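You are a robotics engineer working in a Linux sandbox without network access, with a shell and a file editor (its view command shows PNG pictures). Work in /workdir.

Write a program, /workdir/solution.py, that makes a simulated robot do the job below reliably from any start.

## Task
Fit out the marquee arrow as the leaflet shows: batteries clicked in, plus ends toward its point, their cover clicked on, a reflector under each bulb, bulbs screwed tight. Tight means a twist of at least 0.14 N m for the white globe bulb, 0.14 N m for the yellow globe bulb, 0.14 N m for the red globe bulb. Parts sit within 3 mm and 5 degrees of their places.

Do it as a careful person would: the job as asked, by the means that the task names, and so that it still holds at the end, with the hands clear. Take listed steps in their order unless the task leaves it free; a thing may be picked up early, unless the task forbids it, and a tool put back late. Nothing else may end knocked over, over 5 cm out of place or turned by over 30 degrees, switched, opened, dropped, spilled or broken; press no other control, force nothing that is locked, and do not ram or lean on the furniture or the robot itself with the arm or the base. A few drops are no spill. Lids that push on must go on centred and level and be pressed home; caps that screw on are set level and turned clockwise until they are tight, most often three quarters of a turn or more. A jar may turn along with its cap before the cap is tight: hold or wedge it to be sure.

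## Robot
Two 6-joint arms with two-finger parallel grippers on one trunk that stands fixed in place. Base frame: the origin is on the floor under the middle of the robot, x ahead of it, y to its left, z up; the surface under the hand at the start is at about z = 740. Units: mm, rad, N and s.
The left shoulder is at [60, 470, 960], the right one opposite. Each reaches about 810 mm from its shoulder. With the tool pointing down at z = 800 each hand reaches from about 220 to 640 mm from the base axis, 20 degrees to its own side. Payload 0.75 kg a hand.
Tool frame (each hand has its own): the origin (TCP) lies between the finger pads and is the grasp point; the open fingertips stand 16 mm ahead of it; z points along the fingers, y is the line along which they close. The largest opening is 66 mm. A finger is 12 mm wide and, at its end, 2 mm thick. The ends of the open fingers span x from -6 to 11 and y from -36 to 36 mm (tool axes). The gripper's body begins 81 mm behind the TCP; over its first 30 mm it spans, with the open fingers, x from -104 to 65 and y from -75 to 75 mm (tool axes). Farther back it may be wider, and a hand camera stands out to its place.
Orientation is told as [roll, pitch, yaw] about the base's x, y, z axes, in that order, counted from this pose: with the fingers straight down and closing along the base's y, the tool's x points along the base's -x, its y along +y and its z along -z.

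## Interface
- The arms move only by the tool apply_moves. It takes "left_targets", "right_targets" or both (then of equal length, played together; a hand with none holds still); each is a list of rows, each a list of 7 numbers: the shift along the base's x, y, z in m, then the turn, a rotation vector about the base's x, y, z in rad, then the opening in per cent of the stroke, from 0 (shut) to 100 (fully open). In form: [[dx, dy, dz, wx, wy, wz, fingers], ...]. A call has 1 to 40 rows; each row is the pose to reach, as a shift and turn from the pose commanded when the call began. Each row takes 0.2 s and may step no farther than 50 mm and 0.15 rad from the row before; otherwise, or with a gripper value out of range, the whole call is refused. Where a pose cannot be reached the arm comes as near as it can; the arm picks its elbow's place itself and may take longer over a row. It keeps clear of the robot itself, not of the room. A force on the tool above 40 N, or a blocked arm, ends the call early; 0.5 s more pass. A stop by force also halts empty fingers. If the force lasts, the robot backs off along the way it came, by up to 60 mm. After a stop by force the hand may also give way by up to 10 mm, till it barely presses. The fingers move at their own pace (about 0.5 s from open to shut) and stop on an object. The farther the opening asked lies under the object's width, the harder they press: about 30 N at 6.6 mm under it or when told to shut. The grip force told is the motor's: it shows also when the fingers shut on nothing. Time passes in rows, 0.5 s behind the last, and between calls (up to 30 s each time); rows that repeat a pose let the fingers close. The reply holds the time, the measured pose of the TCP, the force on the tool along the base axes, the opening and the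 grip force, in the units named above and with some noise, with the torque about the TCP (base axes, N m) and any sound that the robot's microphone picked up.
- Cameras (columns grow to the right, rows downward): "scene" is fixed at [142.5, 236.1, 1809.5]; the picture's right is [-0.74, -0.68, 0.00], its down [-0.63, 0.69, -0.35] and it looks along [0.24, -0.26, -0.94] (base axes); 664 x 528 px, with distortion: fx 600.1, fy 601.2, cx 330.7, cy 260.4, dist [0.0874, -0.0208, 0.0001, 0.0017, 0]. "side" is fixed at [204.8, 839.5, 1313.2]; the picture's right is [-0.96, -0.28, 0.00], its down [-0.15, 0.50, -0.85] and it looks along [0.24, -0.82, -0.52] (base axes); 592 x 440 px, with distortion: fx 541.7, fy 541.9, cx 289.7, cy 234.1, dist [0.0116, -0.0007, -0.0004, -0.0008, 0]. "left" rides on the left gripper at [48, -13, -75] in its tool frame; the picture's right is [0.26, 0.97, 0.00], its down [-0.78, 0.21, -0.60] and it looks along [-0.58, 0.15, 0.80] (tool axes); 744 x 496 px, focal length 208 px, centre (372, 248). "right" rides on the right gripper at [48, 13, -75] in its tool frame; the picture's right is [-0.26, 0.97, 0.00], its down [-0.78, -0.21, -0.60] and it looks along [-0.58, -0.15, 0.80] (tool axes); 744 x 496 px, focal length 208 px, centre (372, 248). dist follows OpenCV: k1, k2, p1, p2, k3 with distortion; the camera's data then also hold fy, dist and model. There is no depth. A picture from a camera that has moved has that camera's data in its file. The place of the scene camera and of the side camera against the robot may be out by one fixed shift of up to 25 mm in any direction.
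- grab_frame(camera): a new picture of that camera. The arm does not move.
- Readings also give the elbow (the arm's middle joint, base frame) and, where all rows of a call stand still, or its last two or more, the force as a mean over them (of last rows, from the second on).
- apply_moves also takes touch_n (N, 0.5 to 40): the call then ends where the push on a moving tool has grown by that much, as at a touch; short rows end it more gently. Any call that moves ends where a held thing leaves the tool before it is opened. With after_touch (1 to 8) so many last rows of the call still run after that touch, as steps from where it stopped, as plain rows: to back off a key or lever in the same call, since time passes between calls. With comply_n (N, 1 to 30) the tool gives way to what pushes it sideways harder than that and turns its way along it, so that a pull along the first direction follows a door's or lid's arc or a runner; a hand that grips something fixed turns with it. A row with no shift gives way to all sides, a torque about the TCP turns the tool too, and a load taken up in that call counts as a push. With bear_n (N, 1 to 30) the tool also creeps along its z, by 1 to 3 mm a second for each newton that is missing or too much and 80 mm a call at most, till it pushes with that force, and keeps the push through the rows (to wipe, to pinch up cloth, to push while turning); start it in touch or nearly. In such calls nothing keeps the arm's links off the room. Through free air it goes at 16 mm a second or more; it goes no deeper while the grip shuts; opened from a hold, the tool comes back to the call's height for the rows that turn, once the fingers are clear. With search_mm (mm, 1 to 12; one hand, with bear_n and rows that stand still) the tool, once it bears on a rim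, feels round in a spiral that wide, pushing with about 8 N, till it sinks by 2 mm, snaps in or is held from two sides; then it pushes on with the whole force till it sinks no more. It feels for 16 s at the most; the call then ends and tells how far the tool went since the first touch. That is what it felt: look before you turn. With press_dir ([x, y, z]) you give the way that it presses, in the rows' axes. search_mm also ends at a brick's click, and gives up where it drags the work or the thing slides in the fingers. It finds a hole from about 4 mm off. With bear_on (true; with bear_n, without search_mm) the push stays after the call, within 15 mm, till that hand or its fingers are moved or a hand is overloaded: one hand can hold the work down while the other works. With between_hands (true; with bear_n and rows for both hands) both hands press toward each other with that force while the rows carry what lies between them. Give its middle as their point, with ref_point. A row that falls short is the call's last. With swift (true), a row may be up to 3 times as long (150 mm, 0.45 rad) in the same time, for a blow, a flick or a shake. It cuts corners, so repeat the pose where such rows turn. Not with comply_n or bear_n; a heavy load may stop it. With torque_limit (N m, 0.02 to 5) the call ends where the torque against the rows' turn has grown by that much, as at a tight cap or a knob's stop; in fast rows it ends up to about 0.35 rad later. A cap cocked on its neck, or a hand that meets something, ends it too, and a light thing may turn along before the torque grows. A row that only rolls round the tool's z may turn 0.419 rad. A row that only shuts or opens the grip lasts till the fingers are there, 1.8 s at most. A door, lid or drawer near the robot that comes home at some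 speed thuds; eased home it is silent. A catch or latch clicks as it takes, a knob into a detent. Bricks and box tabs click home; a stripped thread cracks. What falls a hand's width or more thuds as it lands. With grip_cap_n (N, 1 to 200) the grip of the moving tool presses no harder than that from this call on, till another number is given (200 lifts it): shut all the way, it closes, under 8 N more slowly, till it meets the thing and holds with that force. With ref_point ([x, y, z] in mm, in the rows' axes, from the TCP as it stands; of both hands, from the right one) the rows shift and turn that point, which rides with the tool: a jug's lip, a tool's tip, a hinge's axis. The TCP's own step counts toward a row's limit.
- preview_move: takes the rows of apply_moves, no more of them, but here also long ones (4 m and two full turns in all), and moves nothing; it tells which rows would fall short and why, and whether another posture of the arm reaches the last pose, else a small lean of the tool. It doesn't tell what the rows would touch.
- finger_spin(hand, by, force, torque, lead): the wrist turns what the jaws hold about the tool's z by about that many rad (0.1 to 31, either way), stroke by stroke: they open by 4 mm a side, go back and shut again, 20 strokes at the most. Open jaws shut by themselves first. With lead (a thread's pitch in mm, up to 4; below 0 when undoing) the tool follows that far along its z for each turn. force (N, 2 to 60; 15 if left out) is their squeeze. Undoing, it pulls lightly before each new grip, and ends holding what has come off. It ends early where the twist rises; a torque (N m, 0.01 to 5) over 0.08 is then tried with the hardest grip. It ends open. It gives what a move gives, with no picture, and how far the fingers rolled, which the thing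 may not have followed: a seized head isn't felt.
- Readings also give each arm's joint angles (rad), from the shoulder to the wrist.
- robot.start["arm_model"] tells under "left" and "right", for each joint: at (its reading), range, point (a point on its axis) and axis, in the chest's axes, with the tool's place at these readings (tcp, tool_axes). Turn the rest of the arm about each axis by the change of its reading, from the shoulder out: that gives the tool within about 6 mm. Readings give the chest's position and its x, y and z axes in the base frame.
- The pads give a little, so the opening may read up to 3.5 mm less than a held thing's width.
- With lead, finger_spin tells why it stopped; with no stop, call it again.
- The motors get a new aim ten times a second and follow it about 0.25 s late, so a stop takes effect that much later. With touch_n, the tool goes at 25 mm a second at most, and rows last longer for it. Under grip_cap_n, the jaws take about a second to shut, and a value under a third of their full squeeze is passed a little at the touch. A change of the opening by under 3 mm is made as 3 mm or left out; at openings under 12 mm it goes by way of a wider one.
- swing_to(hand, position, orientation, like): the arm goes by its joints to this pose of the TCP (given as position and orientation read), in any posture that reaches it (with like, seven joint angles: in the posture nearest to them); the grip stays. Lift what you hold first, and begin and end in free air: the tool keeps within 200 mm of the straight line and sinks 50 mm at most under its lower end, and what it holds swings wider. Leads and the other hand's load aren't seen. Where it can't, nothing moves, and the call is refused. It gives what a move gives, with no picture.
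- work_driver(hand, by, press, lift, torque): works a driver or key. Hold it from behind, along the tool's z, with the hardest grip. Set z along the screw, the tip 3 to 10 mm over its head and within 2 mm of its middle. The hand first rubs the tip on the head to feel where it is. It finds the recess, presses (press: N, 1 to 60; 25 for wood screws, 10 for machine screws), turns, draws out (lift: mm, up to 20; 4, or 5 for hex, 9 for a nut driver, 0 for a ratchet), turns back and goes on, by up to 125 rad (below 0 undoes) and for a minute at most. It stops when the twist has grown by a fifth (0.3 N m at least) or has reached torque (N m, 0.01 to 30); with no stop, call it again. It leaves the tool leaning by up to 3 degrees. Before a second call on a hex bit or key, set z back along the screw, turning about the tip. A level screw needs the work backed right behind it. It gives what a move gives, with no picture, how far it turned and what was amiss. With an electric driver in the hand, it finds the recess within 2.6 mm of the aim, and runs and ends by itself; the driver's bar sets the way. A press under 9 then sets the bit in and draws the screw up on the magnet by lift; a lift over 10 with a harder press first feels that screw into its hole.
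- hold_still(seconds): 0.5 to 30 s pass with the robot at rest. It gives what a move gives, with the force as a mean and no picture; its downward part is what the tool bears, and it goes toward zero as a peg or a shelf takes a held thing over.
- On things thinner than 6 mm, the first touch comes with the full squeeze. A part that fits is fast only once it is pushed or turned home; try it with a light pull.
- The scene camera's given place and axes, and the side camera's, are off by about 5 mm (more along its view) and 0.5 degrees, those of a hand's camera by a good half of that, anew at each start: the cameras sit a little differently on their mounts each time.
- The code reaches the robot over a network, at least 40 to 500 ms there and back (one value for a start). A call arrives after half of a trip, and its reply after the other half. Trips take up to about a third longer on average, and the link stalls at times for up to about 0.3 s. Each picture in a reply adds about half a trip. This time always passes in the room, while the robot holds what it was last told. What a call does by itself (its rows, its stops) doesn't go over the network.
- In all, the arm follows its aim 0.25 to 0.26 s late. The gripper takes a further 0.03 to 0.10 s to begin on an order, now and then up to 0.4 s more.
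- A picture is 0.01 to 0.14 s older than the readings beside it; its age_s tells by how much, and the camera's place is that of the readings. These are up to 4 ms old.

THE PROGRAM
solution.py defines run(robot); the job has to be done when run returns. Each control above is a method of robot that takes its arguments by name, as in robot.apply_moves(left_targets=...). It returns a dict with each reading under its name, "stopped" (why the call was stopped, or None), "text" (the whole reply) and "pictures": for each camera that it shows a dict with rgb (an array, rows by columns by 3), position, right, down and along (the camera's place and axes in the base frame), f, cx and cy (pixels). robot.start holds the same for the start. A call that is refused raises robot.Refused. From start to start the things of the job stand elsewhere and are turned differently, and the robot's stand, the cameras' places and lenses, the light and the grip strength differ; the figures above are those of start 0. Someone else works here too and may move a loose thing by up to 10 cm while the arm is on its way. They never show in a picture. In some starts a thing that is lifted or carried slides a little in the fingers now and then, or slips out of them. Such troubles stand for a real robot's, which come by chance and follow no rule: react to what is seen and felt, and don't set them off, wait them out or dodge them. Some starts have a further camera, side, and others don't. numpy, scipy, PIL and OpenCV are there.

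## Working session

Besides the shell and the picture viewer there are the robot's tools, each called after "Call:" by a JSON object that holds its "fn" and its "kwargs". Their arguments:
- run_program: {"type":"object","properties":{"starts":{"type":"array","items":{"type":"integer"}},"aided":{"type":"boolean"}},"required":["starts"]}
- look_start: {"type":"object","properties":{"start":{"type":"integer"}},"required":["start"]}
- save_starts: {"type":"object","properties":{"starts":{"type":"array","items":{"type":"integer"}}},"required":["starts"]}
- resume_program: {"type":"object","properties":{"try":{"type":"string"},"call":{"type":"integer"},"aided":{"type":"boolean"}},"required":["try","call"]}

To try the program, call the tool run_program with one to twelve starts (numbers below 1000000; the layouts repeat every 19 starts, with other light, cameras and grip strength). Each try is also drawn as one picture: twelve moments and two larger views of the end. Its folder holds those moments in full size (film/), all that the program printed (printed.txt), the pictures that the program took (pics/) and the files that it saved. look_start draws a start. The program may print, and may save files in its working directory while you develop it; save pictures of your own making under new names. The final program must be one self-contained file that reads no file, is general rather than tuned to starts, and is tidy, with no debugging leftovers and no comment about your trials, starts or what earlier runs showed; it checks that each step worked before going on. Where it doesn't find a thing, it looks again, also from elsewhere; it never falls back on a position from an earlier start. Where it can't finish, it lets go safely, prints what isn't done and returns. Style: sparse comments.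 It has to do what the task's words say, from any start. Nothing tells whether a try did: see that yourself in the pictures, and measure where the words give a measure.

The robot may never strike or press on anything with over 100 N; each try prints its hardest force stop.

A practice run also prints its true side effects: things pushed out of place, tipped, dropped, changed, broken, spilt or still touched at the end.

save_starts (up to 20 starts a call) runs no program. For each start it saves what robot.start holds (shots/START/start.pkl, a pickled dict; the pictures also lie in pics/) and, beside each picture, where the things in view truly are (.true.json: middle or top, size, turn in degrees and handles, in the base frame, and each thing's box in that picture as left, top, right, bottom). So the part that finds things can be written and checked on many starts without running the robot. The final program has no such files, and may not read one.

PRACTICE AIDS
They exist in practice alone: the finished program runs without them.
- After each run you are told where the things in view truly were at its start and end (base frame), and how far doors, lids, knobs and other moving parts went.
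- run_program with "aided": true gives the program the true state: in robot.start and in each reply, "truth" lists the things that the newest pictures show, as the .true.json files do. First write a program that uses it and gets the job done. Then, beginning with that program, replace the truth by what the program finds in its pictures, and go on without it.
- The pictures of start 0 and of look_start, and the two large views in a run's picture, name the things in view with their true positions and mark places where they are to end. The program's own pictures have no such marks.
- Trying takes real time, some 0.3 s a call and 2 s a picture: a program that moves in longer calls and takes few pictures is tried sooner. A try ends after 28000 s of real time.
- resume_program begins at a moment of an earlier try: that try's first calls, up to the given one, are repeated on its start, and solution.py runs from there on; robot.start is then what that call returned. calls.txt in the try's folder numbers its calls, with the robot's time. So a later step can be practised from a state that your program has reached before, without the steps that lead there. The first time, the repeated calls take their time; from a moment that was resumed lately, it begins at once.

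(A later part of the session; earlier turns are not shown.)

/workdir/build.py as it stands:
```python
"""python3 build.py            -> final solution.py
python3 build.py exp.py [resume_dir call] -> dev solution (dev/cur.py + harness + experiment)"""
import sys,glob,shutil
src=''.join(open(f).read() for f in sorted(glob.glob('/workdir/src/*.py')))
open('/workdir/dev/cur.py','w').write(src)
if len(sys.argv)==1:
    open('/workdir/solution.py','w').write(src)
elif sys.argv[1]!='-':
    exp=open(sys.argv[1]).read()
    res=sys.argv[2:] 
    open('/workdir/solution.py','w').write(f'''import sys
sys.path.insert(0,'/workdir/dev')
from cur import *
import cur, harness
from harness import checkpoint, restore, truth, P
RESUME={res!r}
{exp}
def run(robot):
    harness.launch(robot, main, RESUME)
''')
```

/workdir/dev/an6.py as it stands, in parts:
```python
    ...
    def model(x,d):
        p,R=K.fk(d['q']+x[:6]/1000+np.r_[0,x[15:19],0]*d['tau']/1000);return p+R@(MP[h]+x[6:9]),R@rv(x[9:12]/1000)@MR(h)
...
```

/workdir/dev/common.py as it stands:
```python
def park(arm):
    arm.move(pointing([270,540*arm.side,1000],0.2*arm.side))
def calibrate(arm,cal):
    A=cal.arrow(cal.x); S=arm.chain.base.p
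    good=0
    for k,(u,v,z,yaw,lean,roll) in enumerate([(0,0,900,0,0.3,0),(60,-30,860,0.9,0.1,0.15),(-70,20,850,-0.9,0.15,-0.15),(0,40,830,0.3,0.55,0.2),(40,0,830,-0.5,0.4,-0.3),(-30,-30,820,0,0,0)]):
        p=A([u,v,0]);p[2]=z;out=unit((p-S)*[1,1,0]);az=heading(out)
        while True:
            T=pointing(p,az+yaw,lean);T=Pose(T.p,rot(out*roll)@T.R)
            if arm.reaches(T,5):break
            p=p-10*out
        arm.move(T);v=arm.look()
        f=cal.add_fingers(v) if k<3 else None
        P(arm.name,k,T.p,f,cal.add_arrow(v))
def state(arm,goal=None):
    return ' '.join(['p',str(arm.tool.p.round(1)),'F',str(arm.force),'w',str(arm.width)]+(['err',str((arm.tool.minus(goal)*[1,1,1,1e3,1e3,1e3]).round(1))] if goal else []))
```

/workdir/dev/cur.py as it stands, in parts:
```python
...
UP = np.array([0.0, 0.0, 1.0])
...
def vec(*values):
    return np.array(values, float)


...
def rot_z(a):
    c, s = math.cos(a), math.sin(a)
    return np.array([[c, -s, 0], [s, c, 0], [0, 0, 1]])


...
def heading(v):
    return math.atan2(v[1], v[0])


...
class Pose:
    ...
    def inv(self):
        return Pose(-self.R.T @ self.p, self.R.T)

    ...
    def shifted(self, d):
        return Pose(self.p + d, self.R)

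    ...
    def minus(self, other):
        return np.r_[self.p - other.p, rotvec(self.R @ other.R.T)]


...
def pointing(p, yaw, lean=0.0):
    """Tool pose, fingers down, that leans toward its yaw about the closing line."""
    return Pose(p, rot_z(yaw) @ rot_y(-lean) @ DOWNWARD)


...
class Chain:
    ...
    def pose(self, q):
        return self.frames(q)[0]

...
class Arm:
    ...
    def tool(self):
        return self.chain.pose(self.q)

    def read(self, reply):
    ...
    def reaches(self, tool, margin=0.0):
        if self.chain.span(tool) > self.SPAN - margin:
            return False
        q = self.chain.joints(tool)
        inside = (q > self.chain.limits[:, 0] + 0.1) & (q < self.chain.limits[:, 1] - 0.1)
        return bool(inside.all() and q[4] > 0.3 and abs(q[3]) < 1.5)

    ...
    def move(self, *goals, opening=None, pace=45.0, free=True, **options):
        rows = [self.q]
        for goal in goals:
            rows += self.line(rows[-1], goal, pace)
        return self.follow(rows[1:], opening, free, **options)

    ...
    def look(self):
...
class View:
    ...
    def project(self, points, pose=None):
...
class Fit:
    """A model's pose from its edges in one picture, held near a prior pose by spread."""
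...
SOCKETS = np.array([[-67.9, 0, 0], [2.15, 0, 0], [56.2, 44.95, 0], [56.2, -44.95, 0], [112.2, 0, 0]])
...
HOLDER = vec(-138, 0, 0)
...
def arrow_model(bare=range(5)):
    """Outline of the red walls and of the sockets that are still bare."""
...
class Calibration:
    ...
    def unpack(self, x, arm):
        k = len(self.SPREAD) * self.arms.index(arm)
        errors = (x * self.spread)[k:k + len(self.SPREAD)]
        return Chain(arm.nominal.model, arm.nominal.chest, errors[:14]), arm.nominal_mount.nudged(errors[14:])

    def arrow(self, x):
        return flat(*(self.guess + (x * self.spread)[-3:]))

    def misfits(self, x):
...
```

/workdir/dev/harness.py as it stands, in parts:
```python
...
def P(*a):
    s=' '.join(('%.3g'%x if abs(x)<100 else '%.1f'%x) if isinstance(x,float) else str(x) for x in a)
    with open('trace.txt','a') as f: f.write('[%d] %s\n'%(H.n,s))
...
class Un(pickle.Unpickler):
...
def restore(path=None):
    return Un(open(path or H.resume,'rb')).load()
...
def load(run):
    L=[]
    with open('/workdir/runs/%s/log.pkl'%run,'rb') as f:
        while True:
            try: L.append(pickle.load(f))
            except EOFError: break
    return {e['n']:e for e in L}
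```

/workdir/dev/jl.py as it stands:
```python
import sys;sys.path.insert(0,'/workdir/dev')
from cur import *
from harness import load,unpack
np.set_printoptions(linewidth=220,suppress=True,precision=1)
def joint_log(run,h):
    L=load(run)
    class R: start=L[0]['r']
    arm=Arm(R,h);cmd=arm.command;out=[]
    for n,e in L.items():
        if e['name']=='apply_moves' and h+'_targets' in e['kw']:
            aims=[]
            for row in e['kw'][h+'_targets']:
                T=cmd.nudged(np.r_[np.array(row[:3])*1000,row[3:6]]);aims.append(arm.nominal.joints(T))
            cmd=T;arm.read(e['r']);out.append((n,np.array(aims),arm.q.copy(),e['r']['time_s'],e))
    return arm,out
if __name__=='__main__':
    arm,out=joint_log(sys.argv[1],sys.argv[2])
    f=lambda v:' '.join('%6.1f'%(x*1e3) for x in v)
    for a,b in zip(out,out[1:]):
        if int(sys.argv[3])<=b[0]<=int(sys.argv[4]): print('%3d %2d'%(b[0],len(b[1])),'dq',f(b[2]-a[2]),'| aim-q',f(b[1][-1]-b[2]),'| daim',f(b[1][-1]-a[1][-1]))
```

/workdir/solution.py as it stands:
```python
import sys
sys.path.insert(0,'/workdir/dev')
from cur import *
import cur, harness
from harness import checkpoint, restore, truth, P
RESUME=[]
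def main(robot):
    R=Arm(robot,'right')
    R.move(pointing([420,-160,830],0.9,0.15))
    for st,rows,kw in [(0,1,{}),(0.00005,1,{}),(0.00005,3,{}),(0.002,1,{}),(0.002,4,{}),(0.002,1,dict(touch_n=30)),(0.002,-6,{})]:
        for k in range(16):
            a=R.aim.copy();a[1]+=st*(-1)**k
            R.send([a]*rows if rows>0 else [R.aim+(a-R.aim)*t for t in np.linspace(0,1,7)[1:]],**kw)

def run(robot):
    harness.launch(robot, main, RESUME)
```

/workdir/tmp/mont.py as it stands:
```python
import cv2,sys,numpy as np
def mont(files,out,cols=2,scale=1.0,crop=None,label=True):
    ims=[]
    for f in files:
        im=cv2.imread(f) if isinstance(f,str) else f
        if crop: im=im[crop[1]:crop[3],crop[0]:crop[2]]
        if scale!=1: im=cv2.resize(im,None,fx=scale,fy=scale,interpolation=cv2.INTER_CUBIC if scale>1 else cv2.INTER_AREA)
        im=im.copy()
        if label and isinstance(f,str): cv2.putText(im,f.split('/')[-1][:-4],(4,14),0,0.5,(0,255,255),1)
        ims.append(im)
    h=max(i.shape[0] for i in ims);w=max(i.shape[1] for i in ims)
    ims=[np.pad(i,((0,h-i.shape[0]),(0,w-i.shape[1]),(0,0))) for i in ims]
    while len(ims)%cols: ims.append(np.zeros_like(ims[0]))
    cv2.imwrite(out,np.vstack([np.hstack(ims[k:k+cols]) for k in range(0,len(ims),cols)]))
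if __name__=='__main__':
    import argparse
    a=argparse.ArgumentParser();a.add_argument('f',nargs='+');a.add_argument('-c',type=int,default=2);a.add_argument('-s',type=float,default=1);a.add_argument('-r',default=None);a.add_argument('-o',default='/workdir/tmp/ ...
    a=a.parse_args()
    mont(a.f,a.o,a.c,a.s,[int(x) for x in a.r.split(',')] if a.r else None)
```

View /workdir/tmp/a.png

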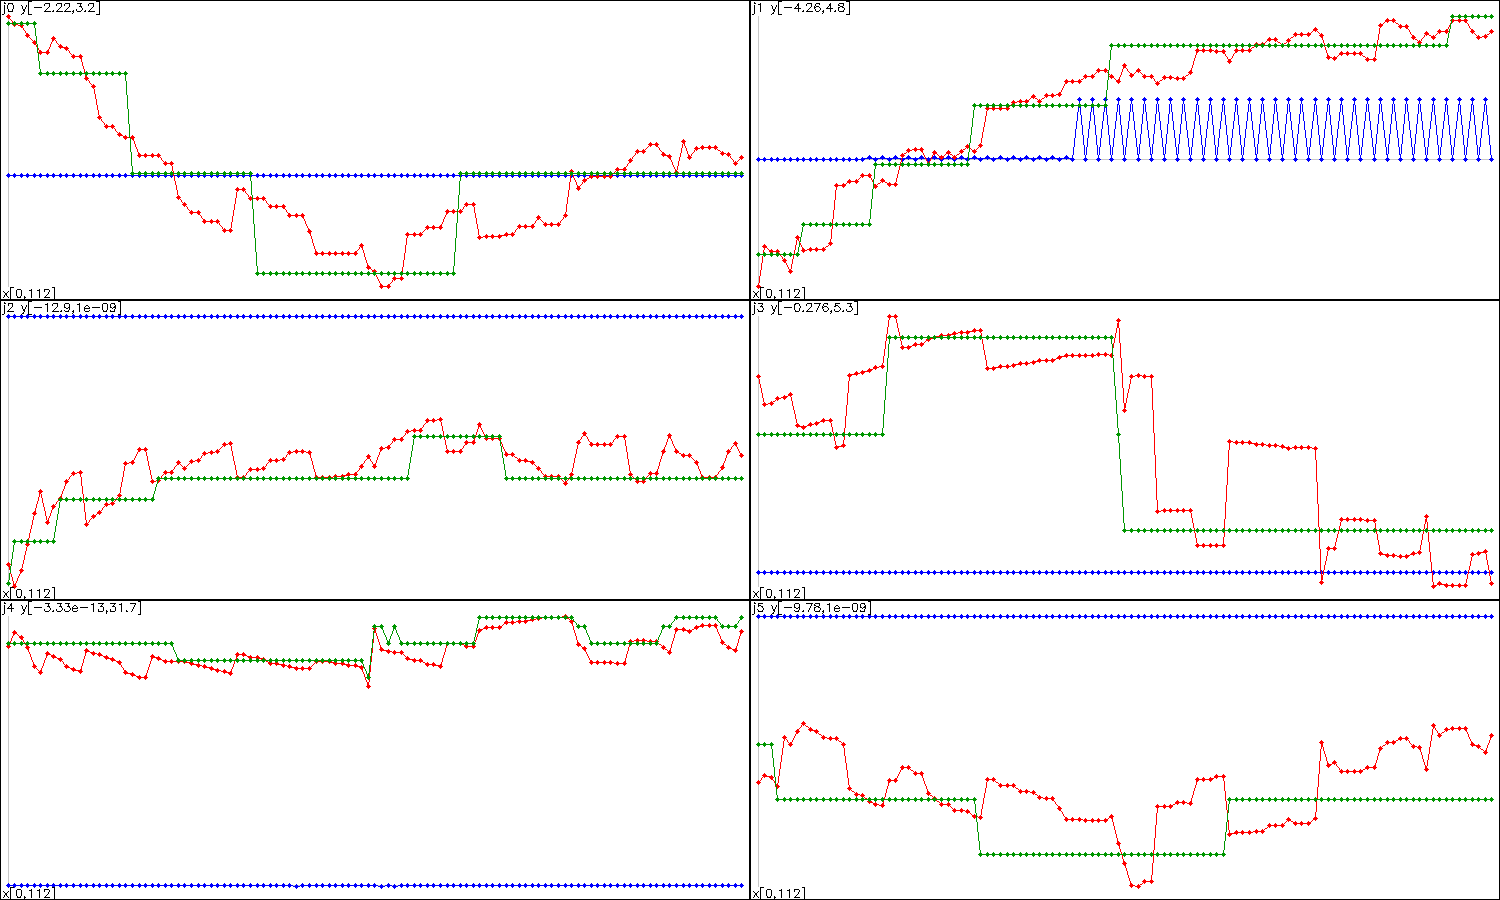

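```bash
cd /workdir && cat > tmp/q2.py <<'E'
import sys;sys.path.insert(0,'/workdir/dev')
from jl import *
f=lambda v:' '.join('%5.1f'%(x*1e3) for x in v)
arm,out=joint_log('005_start4','right')
A=np.array([o[1][-1] for o in out]);Q=np.array([o[2] for o in out])
for k in list(range(6,58))+list(range(81,106))+list(range(131,156)):
    r=out[k][4]['r']
    print(k,'a %5.0f'%((A[k]-A[k-1]).sum()*1e3),'dq',f(Q[k]-Q[k-1]),'dp',np.array(r['right_position'])-out[k-1][4]['r']['right_position'],'dr',(1e3*(np.array(r['right_orientation'])-out[k-1][4]['r']['right_orientation'])).round().astype(int),'F',r['right_wrist_force'],'%.1f'%(out[k][3]-out[k-1][3]))
E
python3 tmp/q2.py
```

```text
6 a     2 dq  -0.0  -0.2   0.8   0.0  -0.6  -0.1 dp [-0.1 -0.1 -0.1] dr [0 0 0] F [-1.3, 0.1, 3.3] 0.9
7 a     2 dq  -0.2   0.2   0.5   0.1  -0.6  -0.2 dp [ 0.  -0.1 -0.2] dr [0 0 0] F [-0.3, -0.9, 1.5] 1.0
8 a     2 dq   0.3   0.3   0.5  -4.3  -3.6   1.2 dp [ 0.7 -0.1 -0.2] dr [-4 -2  2] F [1.8, 1.5, 2.2] 1.0
9 a     2 dq  -0.3  -0.1   1.0   1.2  -0.7  -0.1 dp [-0.2 -0.1 -0.2] dr [ 1  0 -1] F [-0.4, -0.9, 1.0] 0.9
10 a     2 dq   1.9  -1.0   1.7  -0.3  -0.8   2.0 dp [-0.8  0.4  0. ] dr [0 0 0] F [0.1, -1.1, 2.0] 1.0
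11 a     2 dq   3.3   1.9  -2.7  -3.4   2.4   2.6 dp [-0.5  1.  -0.2] dr [-2  2  3] F [0.6, 0.1, 1.6] 0.9
12 a     2 dq   0.1   0.2   0.5  -0.0  -0.7   0.1 dp [-0.1  0.  -0.2] dr [0 0 0] F [1.1, -0.1, 1.0] 1.0
13 a     2 dq   2.1  -0.9   1.3   0.4  -0.3  -2.1 dp [-0.9  0.6  0.1] dr [0 0 4] F [0.7, 0.1, 1.9] 1.0
14 a     2 dq   1.6   1.0  -0.9  -0.3  -0.1   1.8 dp [-0.3  0.7 -0.2] dr [0 0 0] F [0.8, 0.1, 1.6] 0.9
15 a    -2 dq   0.3  -0.0   0.9  -0.0  -0.8   0.3 dp [-0.2  0.  -0.2] dr [0 0 0] F [1.1, 0.7, 0.6] 1.0
16 a    -2 dq   0.0  -0.2   1.0   0.6  -2.7  -0.4 dp [ 0.1  0.2 -0.1] dr [ 0 -2  0] F [1.7, 1.1, 0.9] 0.9
17 a    -2 dq  -0.0  -0.2   0.8   0.0  -0.6  -0.1 dp [-0.1 -0.1 -0.1] dr [0 0 0] F [0.8, 1.3, 1.3] 1.0
18 a    -2 dq   0.3   0.9  -1.5  -0.7   2.5   0.8 dp [-0.1  0.  -0.1] dr [0 2 0] F [-0.8, -0.3, 1.2] 0.9
19 a    -2 dq  -0.7  -0.3   0.5   0.3  -0.2  -1.9 dp [ 0.1 -0.3  0. ] dr [0 0 1] F [-0.1, 1.1, 1.3] 1.0
20 a    -2 dq  -2.0   0.4  -0.4   5.7   0.9   1.1 dp [ 0.  -0.1 -0.1] dr [ 5  0 -7] F [1.4, 1.2, 1.5] 1.1
21 a    -2 dq   0.1  -0.3   1.0  -2.3  -1.0  -0.4 dp [ 0.1 -0.3 -0.1] dr [-2  0  2] F [-0.1, 0.5, -0.5] 0.9
22 a    -2 dq  -0.4   0.3   0.7  -2.2  -1.3  -0.9 dp [ 0.3 -0.4 -0.3] dr [-2  0  2] F [0.6, 0.3, 0.7] 1.0
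23 a    -2 dq  -1.1   0.9  -1.4  -0.4   2.5  -0.8 dp [ 0.3 -0.5 -0.1] dr [0 2 0] F [0.5, 1.2, 1.2] 0.9
24 a    -2 dq  -4.2  -0.7   0.9   1.2   0.0  -0.0 dp [ 1.  -1.5  0.1] dr [ 1  0 -5] F [-1.2, 0.4, 0.6] 1.0
25 a    -2 dq  -0.3   0.2   0.0   0.1  -0.2  -0.4 dp [ 0.1 -0.1 -0.1] dr [0 0 0] F [-1.1, -0.7, 1.6] 0.9
26 a    -2 dq  -4.2   0.2   0.4   0.4  -0.5  -2.5 dp [ 1.2 -1.5 -0.2] dr [ 0  0 -2] F [-1.3, -0.3, 1.5] 1.0
27 a    -2 dq   0.5  -0.1   0.6  -3.7   1.9   3.0 dp [-0.3 -0.6 -0.2] dr [-2  3  0] F [-1.8, -1.2, 0.7] 1.0
28 a    -2 dq  -1.0  -0.1   0.2  -0.2  -0.1   1.1 dp [ 0.3 -0.4  0. ] dr [ 0  0 -2] F [-1.7, -0.9, 0.7] 0.9
29 a     0 dq  -0.3   0.0  -0.1   0.1   0.0  -0.4 dp [ 0.1 -0.1  0. ] dr [0 0 0] F [-1.6, -0.4, 0.9] 1.0
30 a     0 dq  -0.1   0.4  -0.3   0.0  -0.1  -0.2 dp [ 0.1  0.  -0.1] dr [0 0 0] F [-2.2, -1.6, 0.1] 0.9
31 a     3 dq  -1.4   0.6  -1.6   1.1  -1.9  -2.1 dp [1.  0.2 0.2] dr [ 0 -3  0] F [0.1, 1.4, 1.7] 1.0
32 a     3 dq   0.1   0.0   0.2   1.4  -2.0   2.1 dp [0.1 0.4 0. ] dr [ 1 -2 -3] F [-1.0, -0.5, 1.0] 0.9
33 a     3 dq  -4.2   1.8   1.5   6.5   2.9  -4.7 dp [-0.4 -1.6 -1.3] dr [ 6  5 -4] F [-1.4, 0.3, 2.2] 1.0
34 a     3 dq  -0.3   1.7   0.7  -0.9  -7.7   0.2 dp [ 1.   0.4 -0.8] dr [-2 -5  0] F [0.2, 1.8, 3.0] 1.0
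35 a     3 dq  -0.2   7.0   0.4   0.6   9.1  -0.7 dp [-2.3 -1.8 -3.6] dr [ 4 16  0] F [-3.2, -1.0, 2.0] 0.9
36 a     3 dq   0.1   2.1  -0.7  -0.6   0.6   0.5 dp [-0.1 -0.1 -0.8] dr [0 2 0] F [-3.0, -1.3, 2.2] 1.0
37 a     3 dq  -0.5   0.9   0.6   0.7  -7.5  -1.1 dp [ 1.   0.6 -0.4] dr [-1 -6  0] F [-0.6, 1.2, 2.1] 0.9
38 a     3 dq  -0.3   3.7   1.0  -1.0  -0.9   0.3 dp [-0.4 -0.7 -2. ] dr [0 4 0] F [-0.7, -0.9, 2.8] 1.0
39 a     3 dq  -0.1   2.5  -0.1  -0.4   2.6   2.2 dp [-0.6 -0.6 -1.2] dr [ 1  5 -2] F [-1.9, -1.5, 1.3] 0.9
40 a    -3 dq   0.2   1.0   0.1  -2.9   3.5   2.2 dp [-0.5 -0.8 -0.6] dr [-1  5  0] F [-0.6, 0.1, 0.1] 1.0
41 a    -3 dq  -0.4   0.6  -0.5  -0.0  -3.2  -2.4 dp [ 0.7  0.3 -0.1] dr [-1 -3  2] F [-0.5, -0.7, 0.9] 1.0
42 a    -3 dq  -0.0   0.6  -0.9  -0.6   2.2   0.4 dp [-0.1 -0.2 -0.1] dr [0 2 0] F [1.3, 0.3, 0.7] 0.9
43 a    -3 dq   0.1   0.3  -0.3  -1.6   4.8   1.2 dp [-0.6 -0.7 -0.2] dr [0 5 0] F [-1.7, -0.8, -0.7] 1.0
44 a    -3 dq  -0.3  -0.6   0.7   4.0  -4.6  -1.0 dp [0.3 0.8 0.2] dr [ 2 -5 -2] F [3.1, 2.3, -1.6] 0.9
45 a    -3 dq  -0.5   0.7  -1.9   1.9   3.6  -0.7 dp [-0.1  0.   0.1] dr [ 2  2 -1] F [0.9, 1.7, -2.4] 1.0
46 a    -3 dq   0.5  -1.5   2.6  -5.2  -0.9   0.9 dp [-0.1 -0.8  0. ] dr [-4  1  3] F [0.8, 0.5, -3.0] 1.0
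47 a    -3 dq   0.2   0.0  -0.8  -0.0  -0.3   2.3 dp [0.2 0.3 0.2] dr [ 0 -1 -2] F [3.5, 2.3, -3.5] 0.9
48 a    -3 dq  -0.3  -0.1  -0.6   1.3   1.0  -1.1 dp [0.  0.1 0.2] dr [1 0 0] F [1.3, 1.1, -3.5] 1.0
49 a    -3 dq   0.2  -1.8   0.4  -0.4   2.4   0.5 dp [-0.3 -0.2  0.7] dr [0 1 0] F [1.4, 1.5, -3.3] 0.9
50 a    -3 dq  -0.1  -6.2  -0.4   2.0  -5.4  -0.4 dp [1.5 1.5 3.1] dr [ -1 -12  -1] F [3.3, 3.7, -2.5] 1.0
51 a    -3 dq  -0.4  -1.4  -1.9   0.4   2.3  -1.5 dp [0.4 0.2 1.1] dr [ 0 -1  1] F [2.8, 3.3, -3.6] 0.9
52 a    -3 dq   0.2  -4.7   3.0  -0.4   2.6   0.5 dp [-0.8 -0.6  1.3] dr [0 1 0] F [1.1, 2.1, -3.0] 1.0
53 a    -3 dq  -0.4  -0.8  -3.4   1.5   3.5  -1.3 dp [0.5 0.5 1.2] dr [ 1 -1  0] F [3.3, 3.6, -3.4] 0.9
54 a     0 dq  -0.3  -4.6   2.6   2.7 -10.9  -2.2 dp [1.3 1.3 1.7] dr [ -1 -13   0] F [4.5, 4.3, -3.0] 1.0
55 a     0 dq   0.0  -0.2  -0.1  -0.0   0.3   0.0 dp [0.  0.  0.1] dr [0 0 0] F [4.7, 3.5, -3.0] 1.0
56 a     3 dq  -0.3   0.2  -0.2  -5.2   1.2  -0.7 dp [ 0.4 -0.8 -0.1] dr [-4  2  4] F [5.5, 3.6, -2.1] 0.9
57 a     3 dq   0.5  -1.7   5.2  -1.3  -7.8   1.3 dp [-0.1 -0.1 -0.4] dr [-2 -4  0] F [5.8, 4.3, -2.3] 1.0
81 a     4 dq   0.3  -0.5   0.1   1.2  -0.5   1.4 dp [-0.1  0.3  0.2] dr [ 1 -1 -2] F [-0.4, -0.3, -1.1] 0.9
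82 a     4 dq  -0.6   0.8  -1.4   2.3  -0.1   1.8 dp [0.3 0.3 0. ] dr [ 2 -1 -4] F [-0.1, -0.2, -0.9] 1.0
83 a     4 dq  -0.1  -0.4  -0.0   2.4  -0.2   1.3 dp [-0.1  0.3  0.2] dr [ 2 -1 -3] F [0.2, -0.8, -1.7] 0.9
84 a     4 dq   0.2   0.3  -1.0  14.1   0.9   2.6 dp [-1.2  1.8  0.2] dr [ 12  -2 -12] F [-0.2, -0.1, -1.6] 1.0
85 a     4 dq   0.2  -0.2  -0.5  -0.1   0.6   0.3 dp [0.  0.1 0.2] dr [0 0 0] F [-0.1, 0.6, -0.7] 0.9
86 a     4 dq  -0.3  -0.9   1.5   0.7  -2.5  -0.8 dp [0.1 0.  0.1] dr [ 0 -2  0] F [-1.3, 1.0, -1.6] 1.0
87 a     4 dq  -1.1   0.7  -0.9   5.3  -1.0  -0.7 dp [0.2 0.5 0. ] dr [ 4 -2 -4] F [-0.4, -0.9, -0.4] 0.9
88 a     4 dq   0.0   0.0  -0.8  -0.1   0.8   0.1 dp [0.1 0.1 0.2] dr [0 0 0] F [-1.4, -1.8, -1.8] 1.0
89 a     4 dq   0.7  -0.7  -0.2  12.6  -2.3   1.9 dp [-0.8  2.1  0.6] dr [ 10  -5 -10] F [-0.8, 0.4, -0.8] 0.9
90 a    -4 dq  -0.3  -0.1  -0.1  -3.0  -1.2  -1.3 dp [ 0.6 -0.3  0.1] dr [-3 -1  3] F [1.3, 0.4, -1.6] 1.0
91 a    -4 dq   0.1  -0.2   0.2  -3.0   0.5   2.2 dp [ 0.1 -0.4  0. ] dr [-2  1  0] F [-2.2, -1.1, 0.3] 1.0
92 a    -4 dq   0.1  -0.8   0.5  -3.9   2.8  -2.1 dp [-0.2 -0.8  0.1] dr [-3  3  5] F [-0.7, -1.1, 0.1] 0.9
93 a    -4 dq   0.4  -0.0  -0.4  -5.0  -0.4   1.8 dp [ 0.5 -0.3  0.1] dr [-4  0  2] F [-0.6, -1.5, -1.3] 1.0
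94 a    -4 dq   0.2   1.5  -2.4  -5.0   0.0   1.6 dp [ 0.9 -0.1 -0.1] dr [-4  0  2] F [0.9, 0.8, -0.7] 0.9
95 a    -4 dq  -0.3  -0.0  -0.0   0.7  -2.8  -5.8 dp [0.5 0.3 0.1] dr [-1 -3  5] F [0.5, 1.2, -0.6] 1.0
96 a    -4 dq  -0.3   0.1  -0.2   0.9   0.3  -4.8 dp [0. 0. 0.] dr [0 0 4] F [1.8, 1.4, -0.9] 0.9
97 a    -4 dq  -0.0  -1.0   0.9 -15.8   3.5   7.8 dp [ 0.7 -2.4  0. ] dr [-11   6   3] F [-1.1, -0.3, -1.3] 1.0
98 a    -4 dq   0.6   1.2  -2.0  -5.5  -2.3   1.4 dp [1.1 0.2 0. ] dr [-5 -2  3] F [1.1, 0.3, -1.4] 1.0
99 a    -4 dq  -0.5  -1.1   1.8   0.7  -2.6  -1.0 dp [ 0.1 -0.1  0.1] dr [ 0 -2  0] F [1.5, 1.2, -1.0] 0.9
100 a    -4 dq   0.5  -0.6  -0.3  -3.9   5.4   1.2 dp [-0.5 -0.8  0.2] dr [-2  5  2] F [-1.0, -0.2, -1.0] 1.0
101 a    -4 dq  -0.3   1.0  -1.0  -1.4  -3.4  -7.2 dp [ 0.9  0.3 -0.1] dr [-3 -3  8] F [-0.2, 0.1, -0.9] 1.1
102 a    -4 dq   0.6  -1.7   1.5  -2.2   2.9   1.1 dp [-0.7 -0.6  0.3] dr [-1  3  1] F [-0.7, -0.2, -1.4] 1.0
103 a    -4 dq  -0.7   0.2   0.0 -14.1  -4.8   3.9 dp [ 2.2 -1.3  0. ] dr [-12  -2   5] F [0.7, 0.5, -0.9] 0.9
104 a     0 dq  -0.6   0.3  -0.5   0.5   0.3  -2.9 dp [ 0.2 -0.1  0. ] dr [0 0 2] F [0.7, 1.1, -1.0] 1.0
105 a     0 dq   0.1   1.1  -1.9   7.0   4.1  -3.7 dp [-0.9  0.7 -0.1] dr [ 6  2 -1] F [-0.1, 0.6, -1.0] 0.9
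131 a     4 dq  -0.1   0.2  -0.4   0.0   0.2  -0.2 dp [0.1 0.  0. ] dr [0 0 0] F [-0.1, -1.8, -0.3] 0.9
132 a     4 dq   0.3  -0.5   0.6  -7.2   0.7  10.2 dp [ 0.3 -0.9  0. ] dr [-4  2 -5] F [-0.7, -1.2, 0.0] 1.0
133 a     4 dq  -0.3   0.5  -1.0   5.6  -0.5  -2.1 dp [-0.1  0.8  0.1] dr [ 4 -2 -2] F [0.2, -1.0, -0.6] 0.9
134 a     4 dq   0.0   0.0  -0.4  -0.5   0.4   2.3 dp [0.1 0.  0.1] dr [ 0  0 -2] F [-0.9, 0.2, 0.0] 1.0
135 a     4 dq   0.1   0.1  -0.3   1.7   0.6   8.8 dp [-0.2  0.2  0. ] dr [  3   0 -10] F [-0.1, -1.1, 0.0] 1.0
136 a     4 dq   0.3  -0.0  -0.3  -0.6   0.3   2.7 dp [0.  0.1 0.1] dr [ 0  0 -2] F [-0.1, -1.2, -0.4] 0.9
137 a     4 dq  -0.1   0.2  -0.4   0.0   0.2  -0.2 dp [0.1 0.  0. ] dr [0 0 0] F [-1.0, -0.6, -0.3] 1.0
138 a     4 dq   0.3  -0.7   1.7  -6.0  -1.7  18.2 dp [ 0.3 -0.7 -0.1] dr [ -2   0 -14] F [-0.6, -1.3, 0.9] 0.9
139 a     4 dq  -0.1   0.0  -0.5   0.0   0.4  -0.2 dp [0.1 0.  0.1] dr [0 0 0] F [-0.7, -0.7, -0.2] 1.0
140 a    -4 dq   0.0   0.0   0.0   0.0   0.0   0.0 dp [0. 0. 0.] dr [0 0 0] F [-1.0, -0.5, 0.4] 0.9
141 a    -4 dq   0.2   0.2  -0.3  -0.0   0.1   0.2 dp [0.  0.1 0. ] dr [0 0 0] F [-0.8, 0.2, 0.1] 1.0
142 a    -4 dq  -0.4  -0.5   0.1   5.9   1.3  -6.4 dp [-0.6  0.4  0.2] dr [4 0 2] F [-0.9, 0.3, -0.7] 1.0
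143 a    -4 dq   0.0   0.0   0.0   0.0   0.0   0.0 dp [0. 0. 0.] dr [0 0 0] F [-1.4, -0.3, 0.6] 0.9
144 a    -4 dq  -0.5   0.1  -0.1   1.5   0.2  -7.4 dp [0. 0. 0.] dr [0 0 6] F [-1.9, -0.8, -0.3] 1.0
145 a    -4 dq  -0.2  -0.1  -0.1   0.7   0.4  -3.7 dp [0.  0.  0.1] dr [0 0 3] F [-1.0, -0.4, 0.1] 0.9
146 a    -4 dq   0.9   1.2  -1.9  -3.0  -7.0  -4.8 dp [1.5 1.2 0.2] dr [-5 -7  8] F [0.9, 1.8, 0.7] 1.0
147 a    -4 dq  -0.7  -0.1   0.2   1.6   0.1  -7.7 dp [ 0.  -0.1  0. ] dr [0 0 6] F [1.6, 1.2, -0.1] 0.9
148 a    -4 dq   0.1  -0.0   0.5  -0.0  -0.4   0.1 dp [-0.1  0.  -0.1] dr [0 0 0] F [0.1, 0.2, 0.3] 1.0
149 a    -4 dq   0.5  -0.3   0.9  -1.4  -2.9  -1.4 dp [0.2 0.2 0. ] dr [-2 -2  3] F [3.9, 3.4, 0.3] 0.9
150 a    -4 dq   0.1  -0.3   0.3  -1.1   8.0  -5.2 dp [-1.2 -1.1 -0.2] dr [0 8 6] F [-0.2, -0.2, -0.4] 1.0
151 a    -4 dq  -0.5   0.1   0.1   1.5  -2.1  -4.4 dp [0.3 0.2 0. ] dr [ 0 -2  3] F [1.3, 0.8, 0.0] 0.9
152 a    -4 dq  -0.1   0.0  -0.0   0.3   0.0  -1.2 dp [0. 0. 0.] dr [0 0 1] F [1.2, 0.9, 0.6] 1.0
153 a    -4 dq   0.6  -0.3   1.0  -2.4  -1.4 -10.6 dp [ 0.  -0.1 -0.1] dr [-4  0 13] F [1.0, 1.2, 1.1] 1.0
154 a     0 dq   0.0   0.0   0.0   0.0   0.0   0.0 dp [0. 0. 0.] dr [0 0 0] F [0.1, 0.5, 0.0] 0.9
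155 a     0 dq   0.1  -0.2   0.4  -0.0  -0.2   0.2 dp [-0.1  0.   0. ] dr [0 0 0] F [1.3, 1.4, 0.3] 1.0
```

```bash
cd /workdir && cat > dev/off.py <<'E'
import sys;sys.path.insert(0,'/workdir/dev');sys.path.insert(0,'/workdir/tmp')
from cur import *
import cur
from harness import load,unpack,Un
from mont import mont
np.set_printoptions(linewidth=220,suppress=True,precision=2)
class Fake:
    def __init__(s,L): s.start=unpack(L[min(L)]['r']);s.L=L
    def grab_frame(s,camera): return unpack(s.L[s.n]['r'])
def hand_view(fake,arm,n):
    k=max(k for k in fake.L if k<n and arm.name+'_position' in fake.L[k]['r']);arm.read(fake.L[k]['r']);fake.n=n;arm.robot=fake
    return arm.look()
def pics(L,cam): return [n for n,e in L.items() if e['name']=='grab_frame' and e['kw']['camera']==cam]
def bgr(v): return v.rgb[...,::-1].clip(0,255).astype(np.uint8).copy()
def draw(v,model,pose,im=None,s=1,col=(0,255,0)):
    if im is None: im=cv2.resize(bgr(v),None,fx=s,fy=s,interpolation=cv2.INTER_CUBIC)
    for places,*_ in model(pose.inv(v.pose.p)):
        for uv in v.project(pose(places)): cv2.circle(im,tuple((((uv+.5)*s-.5)*8).round().astype(int)),6,col,-1,cv2.LINE_AA,3)
    return im
def ck(run,n): return Un(open(f'/workdir/runs/{run}/ck/{n}.pkl','rb')).load()
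E
cat > tmp/q.py <<'E'
from off import *
L=load('004_start4');F=Fake(L);arms,cal=ck('004_start4',27)
ims=[]
for arm in arms:
  for n in pics(L,arm.name):
    v=hand_view(F,arm,n);A=cal.arrow(cal.x);f=Fit(v,arrow_model(),A,[3,3,3,.01,.01,.01])
    print(n,f.pose.minus(A)*[1,1,1,1e3,1e3,1e3],f.score,f.count)
    ims.append(draw(v,arrow_model(),A))
print(np.sqrt(np.diag(cal.cov))*cal.spread*1000)
print(cal.misfits(cal.x)[:-43].reshape(-1,6))
mont(ims[::2],'/workdir/tmp/a.png',3,.7)
E
PYTHONPATH=dev python3 tmp/q.py
```

```text
Traceback (most recent call last):
  File "/workdir/tmp/q.py", line 1, in <module>
    from off import *
  File "/workdir/dev/off.py", line 2, in <module>
    from cur import *
  File "/workdir/dev/cur.py", line 6, in <module>
    import cv2
ModuleNotFoundError: No module named 'cv2'
```

View /workdir/tmp/a.png

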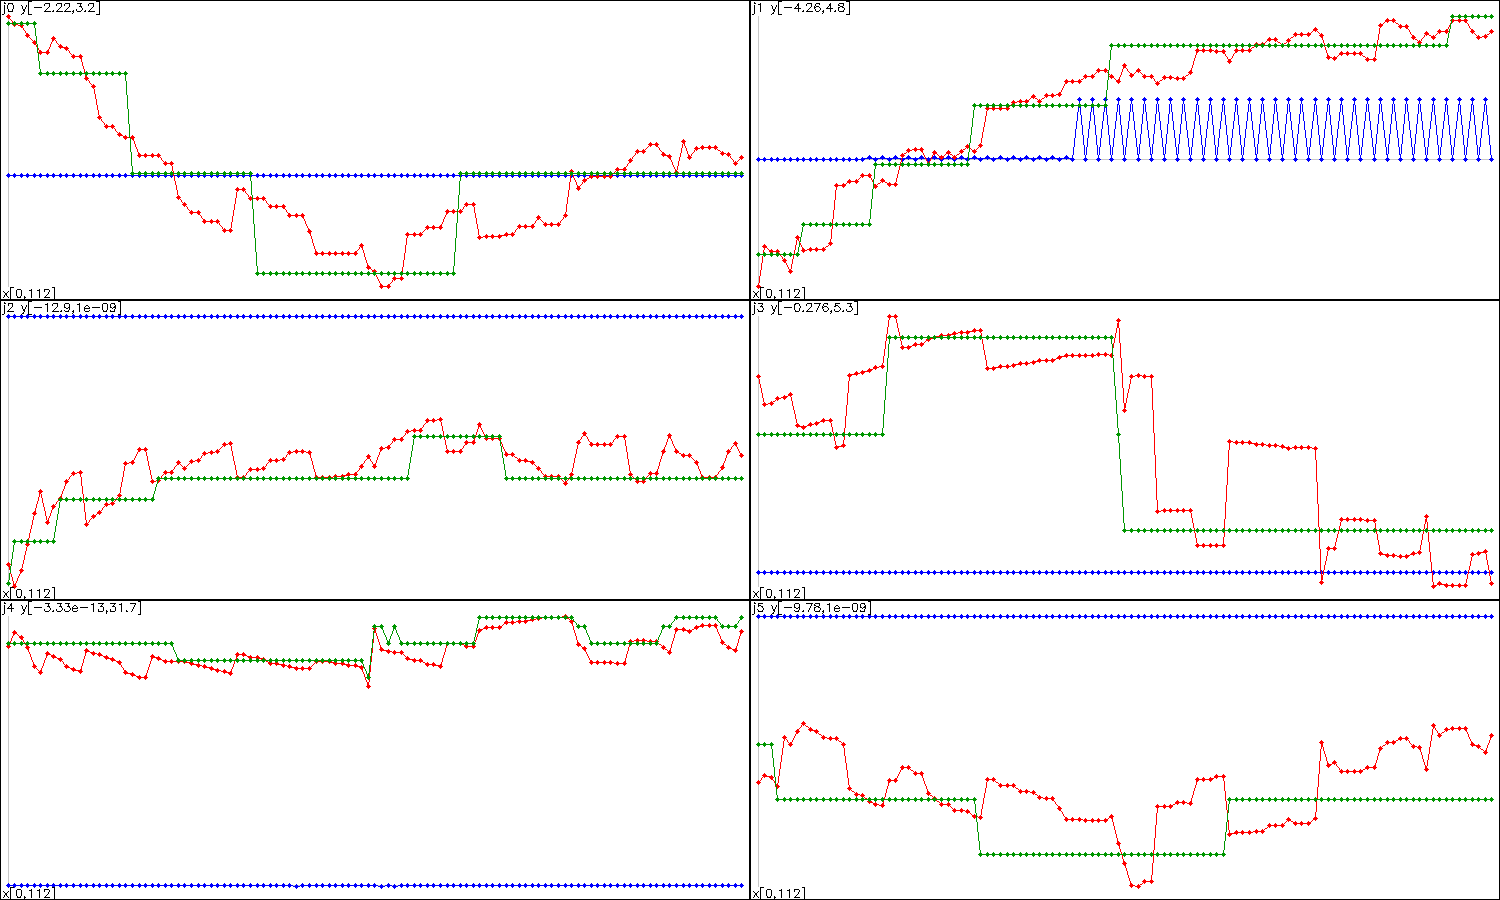

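```bash
cd /workdir && cat > py <<'E'
#!/bin/bash
PYTHONPATH=/workdir/dev:/workdir/tmp:$PYTHONPATH exec python3 "$@"
E
chmod +x py && ./py tmp/q.py
```

```text
3 [-0.03  0.1   0.2   0.39  0.77  0.19] 0.8717948717948718 238
5 [-0.04  0.18  0.07  0.75 -1.24  0.32] 0.8062678062678063 283
7 [ 0.14 -0.12 -0.14 -0.91  0.4   0.37] 0.8896797153024911 250
9 [-0.14  0.14  0.26  1.57 -0.94  1.38] 0.7874396135265701 163
11 [-0.05 -0.06  0.19  0.71  0.75  0.49] 0.8626609442060086 201
13 [ 0.03 -0.18 -0.4  -0.42 -0.51 -0.85] 0.8344155844155844 257
17 [-0.05 -0.01 -0.29 -0.95 -0.95  0.  ] 0.8636363636363636 209
19 [-0.15 -0.19  0.2   2.44  0.37  0.78] 0.8006042296072508 265
21 [-0.1  -0.09 -0.22 -1.22  0.28  0.25] 0.9098591549295775 323
23 [ 0.15 -0.07 -0.01  0.14 -0.51 -1.07] 0.8008658008658008 185
25 [0.21 0.3  0.24 1.71 0.69 0.08] 0.8640350877192983 197
27 [-0.12  0.12  0.33 -0.41  0.59  0.54] 0.8247011952191236 207
[   4.6     5.45    4.38    1.48    1.54    2.09 2904.59 2240.04 1429.04    2.91    2.54  796.05  761.48  511.72  100.61  135.24  171.12    0.72    0.82    1.09    4.59    4.66    3.07    1.47    1.46    2.43 2903.36
 2239.99 1224.12    2.84    2.5   663.94  675.08  551.2   101.79  147.59  168.39    0.81    0.81    1.14 2298.01 2771.55    4.62]
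[[ 0.07  0.29 -0.52  0.28  0.04 -0.04]
 [ 0.5   0.16 -0.33 -0.47  0.24  0.11]
 [ 0.34  0.01  0.36 -0.46 -0.2  -0.06]
 [ 0.38  0.41 -0.5  -0.29  0.38  0.28]
 [-0.4   0.46 -0.16  0.41  0.33 -0.6 ]
 [-0.3  -0.32  1.25 -0.67 -0.54  0.39]
 [ 0.   -0.78  0.52 -0.21 -0.89 -0.48]
 [ 0.42 -0.04 -0.85 -1.33  0.25 -0.46]
 [-0.27 -0.62  0.33 -0.22 -0.38 -0.93]
 [-0.47  0.12 -0.01 -0.29 -0.55  0.31]
 [ 0.64  0.88  0.42  0.66  0.21  0.7 ]
 [ 0.43  0.48 -0.84  0.15 -0.12 -0.58]
 [ 0.12 -0.02 -0.26  0.14 -0.41  0.32]
 [-0.29  0.06 -0.32 -0.04 -0.12 -0.61]
 [-0.28 -0.16 -0.09  0.23 -0.15 -0.33]
 [-0.25  0.15 -0.02  0.28  0.55  0.34]
 [-0.07 -0.06 -0.01  0.37  0.38  0.09]
 [-0.03  0.02 -0.03  0.21  0.27  0.48]]
```

View /workdir/tmp/a.png

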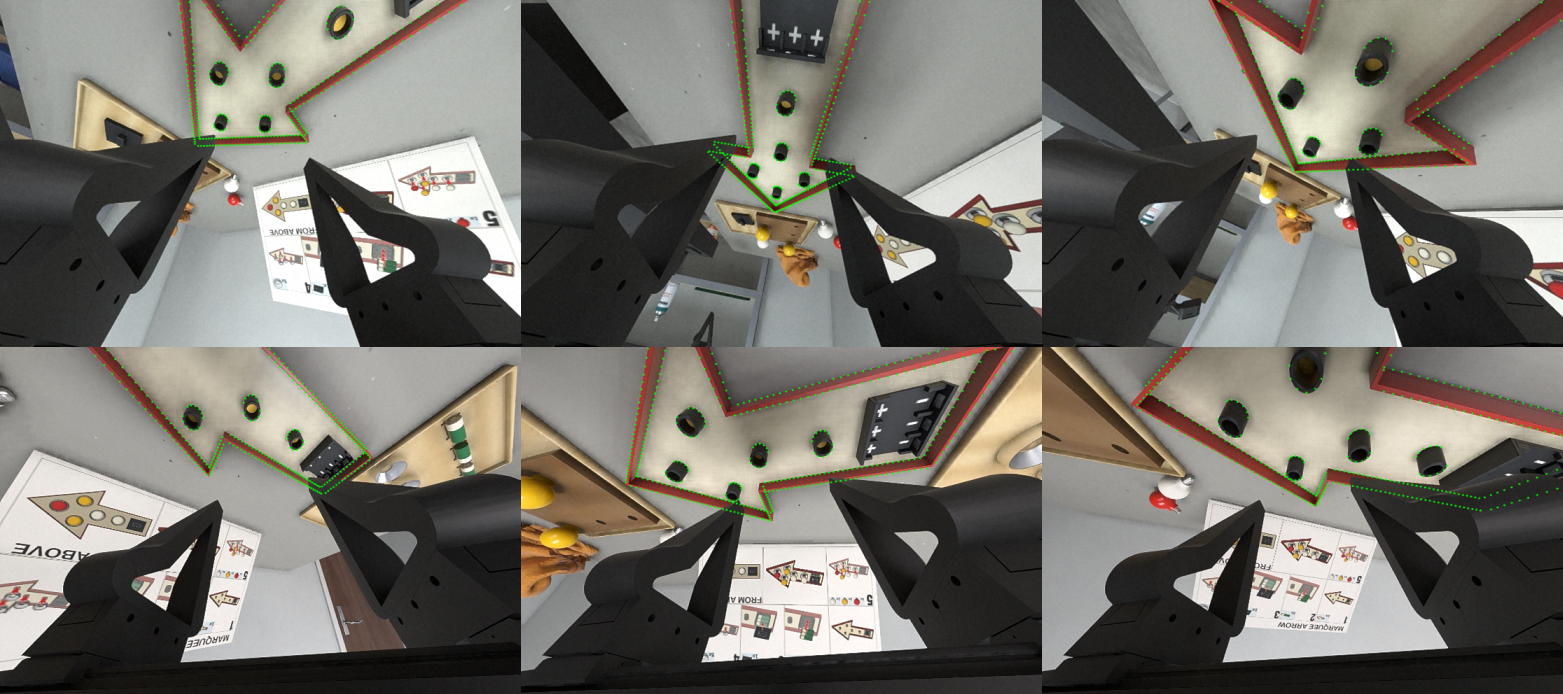

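```bash
cd /workdir && cat > dev/e3.py <<'E'
exec(open('/workdir/dev/common.py').read())
def main(robot):
    arms,cal=restore();L,R=arms
    off=vec(10,0,0)
    def around(arm,p,zs,label,yaws=(-1.0,0,1.0),lean=0.25):
        az=heading(p-arm.chain.base.p)
        for y in yaws:
            for z in zs:
                T=pointing([p[0],p[1],z],az+y,lean);T=T.shifted(-rot_z(az+y)[:,0]*12)
                if not arm.reaches(T): P('no reach',label);continue
                arm.move(T);arm.look();P(label,arm.name,T.p)
    R.move(R.tool.shifted(UP*50))
    around(R,vec(317,-327,0)+off,[800],'cover',(-1.4,-.5,.4,1.3))
    R.move(R.tool.shifted(UP*50))
    around(R,vec(388,-315,0)+off,[845],'bulb up',(-.5,.8),0.5)
    around(R,vec(550,-263,0)+off,[825],'bulb lying',(-1.2,-.4,.4,1.2))
    around(R,vec(627,-331,0)+off,[830],'bulb lying2',(-.6,.6),0.45)
    around(R,vec(478,-280,0)+off,[825],'rack',(-.6,.6),0.2)
    R.move(R.tool.shifted(UP*80));park(R)
    L.move(pointing([280,314,860],-0.6))
    around(L,vec(280,314,0)+off,[790],'battery',(-1.2,-.3,.6,1.4))
    around(L,vec(365,236,0)+off,[795],'reflector',(-.8,0.6),0.1)
    around(L,vec(365,236,0)+off,[805],'reflector',(0,),0.6)
    around(L,cal.arrow(cal.x)(HOLDER),[800],'holder',(-1.6,-.8,0,.8,1.6),0.1)
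    around(L,cal.arrow(cal.x)(SOCKETS[0]),[800],'socket',(0,),0.)
E
python3 build.py dev/e3.py 004_start4 27
```

```text
(no output)
```

Call:
{"fn": "resume_program", "kwargs": {"try": "004_start4", "call": 27, "aided": true}}

```text
start 4: the program ran to its end; ended at 168 s after 55 calls; force stops 0; side effects: none; picture: runs/007_start4/film.png
truly, at the start (base frame, mm): red marquee arrow middle [413.0, -20.0, 752.0], turned -90.0 degrees; silver reflector middle [366.0, 392.0, 752.0], turned 90.0 degrees; silver reflector middle [365.0, 314.0, 752.0], turned 90.0 degrees; silver reflector middle [365.0, 236.0, 752.0], turned 90.0 degrees; silver reflector middle [498.0, 343.0, 752.0], turned -150.0 degrees; silver reflector middle [460.0, 271.0, 752.0], turned 90.0 degrees; green battery middle [281.0, 384.0, 751.0], turned -90.0 degrees; green battery middle [280.0, 314.0, 751.0], turned 90.0 degrees; green battery middle [280.0, 244.0, 751.0], turned -90.0 degrees; battery cover middle [317.0, -327.0, 754.0], turned -80.0 degrees; white globe bulb middle [388.0, -395.0, 775.0], turned 90.0 degrees; white globe bulb middle [550.0, -263.0, 755.0], turned 94.0 degrees; yellow globe bulb middle [478.0, -429.0, 775.0], turned 90.0 degrees; yellow globe bulb middle [388.0, -315.0, 775.0], turned 90.0 degrees; red globe bulb middle [627.0, -331.0, 762.0], turned 160.0 degrees; bulb tray middle [388.0, -355.0, 749.0], turned -90.0 degrees
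truly, at the end (base frame, mm): red marquee arrow middle [413.0, -20.0, 752.0], turned -90.0 degrees; silver reflector middle [366.0, 392.0, 752.0], turned 90.0 degrees; silver reflector middle [426.0, 330.0, 752.0], turned 89.0 degrees; silver reflector middle [365.0, 236.0, 752.0], turned 90.0 degrees; silver reflector middle [498.0, 343.0, 752.0], turned -150.0 degrees; silver reflector middle [460.0, 271.0, 752.0], turned 90.0 degrees; green battery middle [281.0, 384.0, 751.0], turned -90.0 degrees; green battery middle [280.0, 314.0, 751.0], turned 90.0 degrees; green battery middle [280.0, 244.0, 751.0], turned -90.0 degrees; battery cover middle [317.0, -327.0, 754.0], turned -80.0 degrees; white globe bulb middle [388.0, -395.0, 775.0], turned 90.0 degrees; white globe bulb middle [550.0, -263.0, 755.0], turned 94.0 degrees; yellow globe bulb middle [478.0, -429.0, 775.0], turned 90.0 degrees; yellow globe bulb middle [388.0, -315.0, 775.0], turned 90.0 degrees; red globe bulb middle [627.0, -331.0, 762.0], turned 160.0 degrees; reflector tray middle [390.0, 314.0, 746.0], turned -90.0 degrees
```

```bash
cd /workdir && cat runs/007_start4/trace.txt && ls runs/007_start4/pics/*.png | tr '\n' ' ' && cd runs/007_start4/pics && python3 /workdir/tmp/mont.py $(ls *_right.png | grep -v ^000 | head -12) -c 4 -r 190,40,570,340
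```

```text
[30] cover right [ 319.62 -317.54  800.  ]
[32] cover right [ 315.  -326.9  800. ]
[34] cover right [ 319.46 -336.34  800.  ]
[36] cover right [ 329.63 -338.71  800.  ]
[39] bulb up right [ 386.03 -314.16  845.  ]
[41] bulb up right [ 393.99 -326.31  845.  ]
[43] bulb lying right [ 551.7  -254.33  825.  ]
[45] bulb lying right [ 548.   -262.91  825.  ]
[47] bulb lying right [ 551.58 -271.55  825.  ]
[49] bulb lying right [ 560.26 -275.    825.  ]
[51] bulb lying2 right [ 625.78 -326.74  830.  ]
[53] bulb lying2 right [ 628.96 -339.91  830.  ]
[55] rack right [ 476.2  -277.83  825.  ]
[57] rack right [ 481.7  -290.21  825.  ]
[62] battery left [292.7  325.69 790.  ]
[62] no reach battery
[64] battery left [278.   313.97 790.  ]
[66] battery left [281.66 305.37 790.  ]
[68] reflector left [373.44 247.9  795.  ]
[70] reflector left [363.01 236.48 795.  ]
[70] no reach reflector
[72] holder left [431.63 126.33 800.  ]
[74] holder left [423.02 129.97 800.  ]
[76] holder left [414.41 126.33 800.  ]
[78] holder left [411.03 117.62 800.  ]
[80] holder left [414.91 109.12 800.  ]
[82] socket left [415.25  56.98 800.  ]
[82] end; real 62 s cpu 1 s
runs/007_start4/pics/035_right.png runs/007_start4/pics/039_right.png runs/007_start4/pics/041_right.png runs/007_start4/pics/044_right.png runs/007_start4/pics/046_right.png runs/007_start4/pics/050_right.png runs/007_start4/pics/053_right.png runs/007_start4/pics/056_right.png runs/007_start4/pics/058_right.png runs/007_start4/pics/061_right.png runs/007_start4/pics/063_right.png runs/007_start4/pics/066_right.png runs/007_start4/pics/068_right.png runs/007_start4/pics/071_right.png runs/007_start4/pics/073_right.png runs/007_start4/pics/079_left.png runs/007_start4/pics/082_left.png runs/007_start4/pics/084_left.png runs/007_start4/pics/087_left.png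 runs/007_start4/pics/089_left.png runs/007_start4/pics/092_left.png runs/007_start4/pics/094_left.png runs/007_start4/pics/096_left.png runs/007_start4/pics/099_left.png runs/007_start4/pics/101_left.png runs/007_start4/pics/103_left.png 
```

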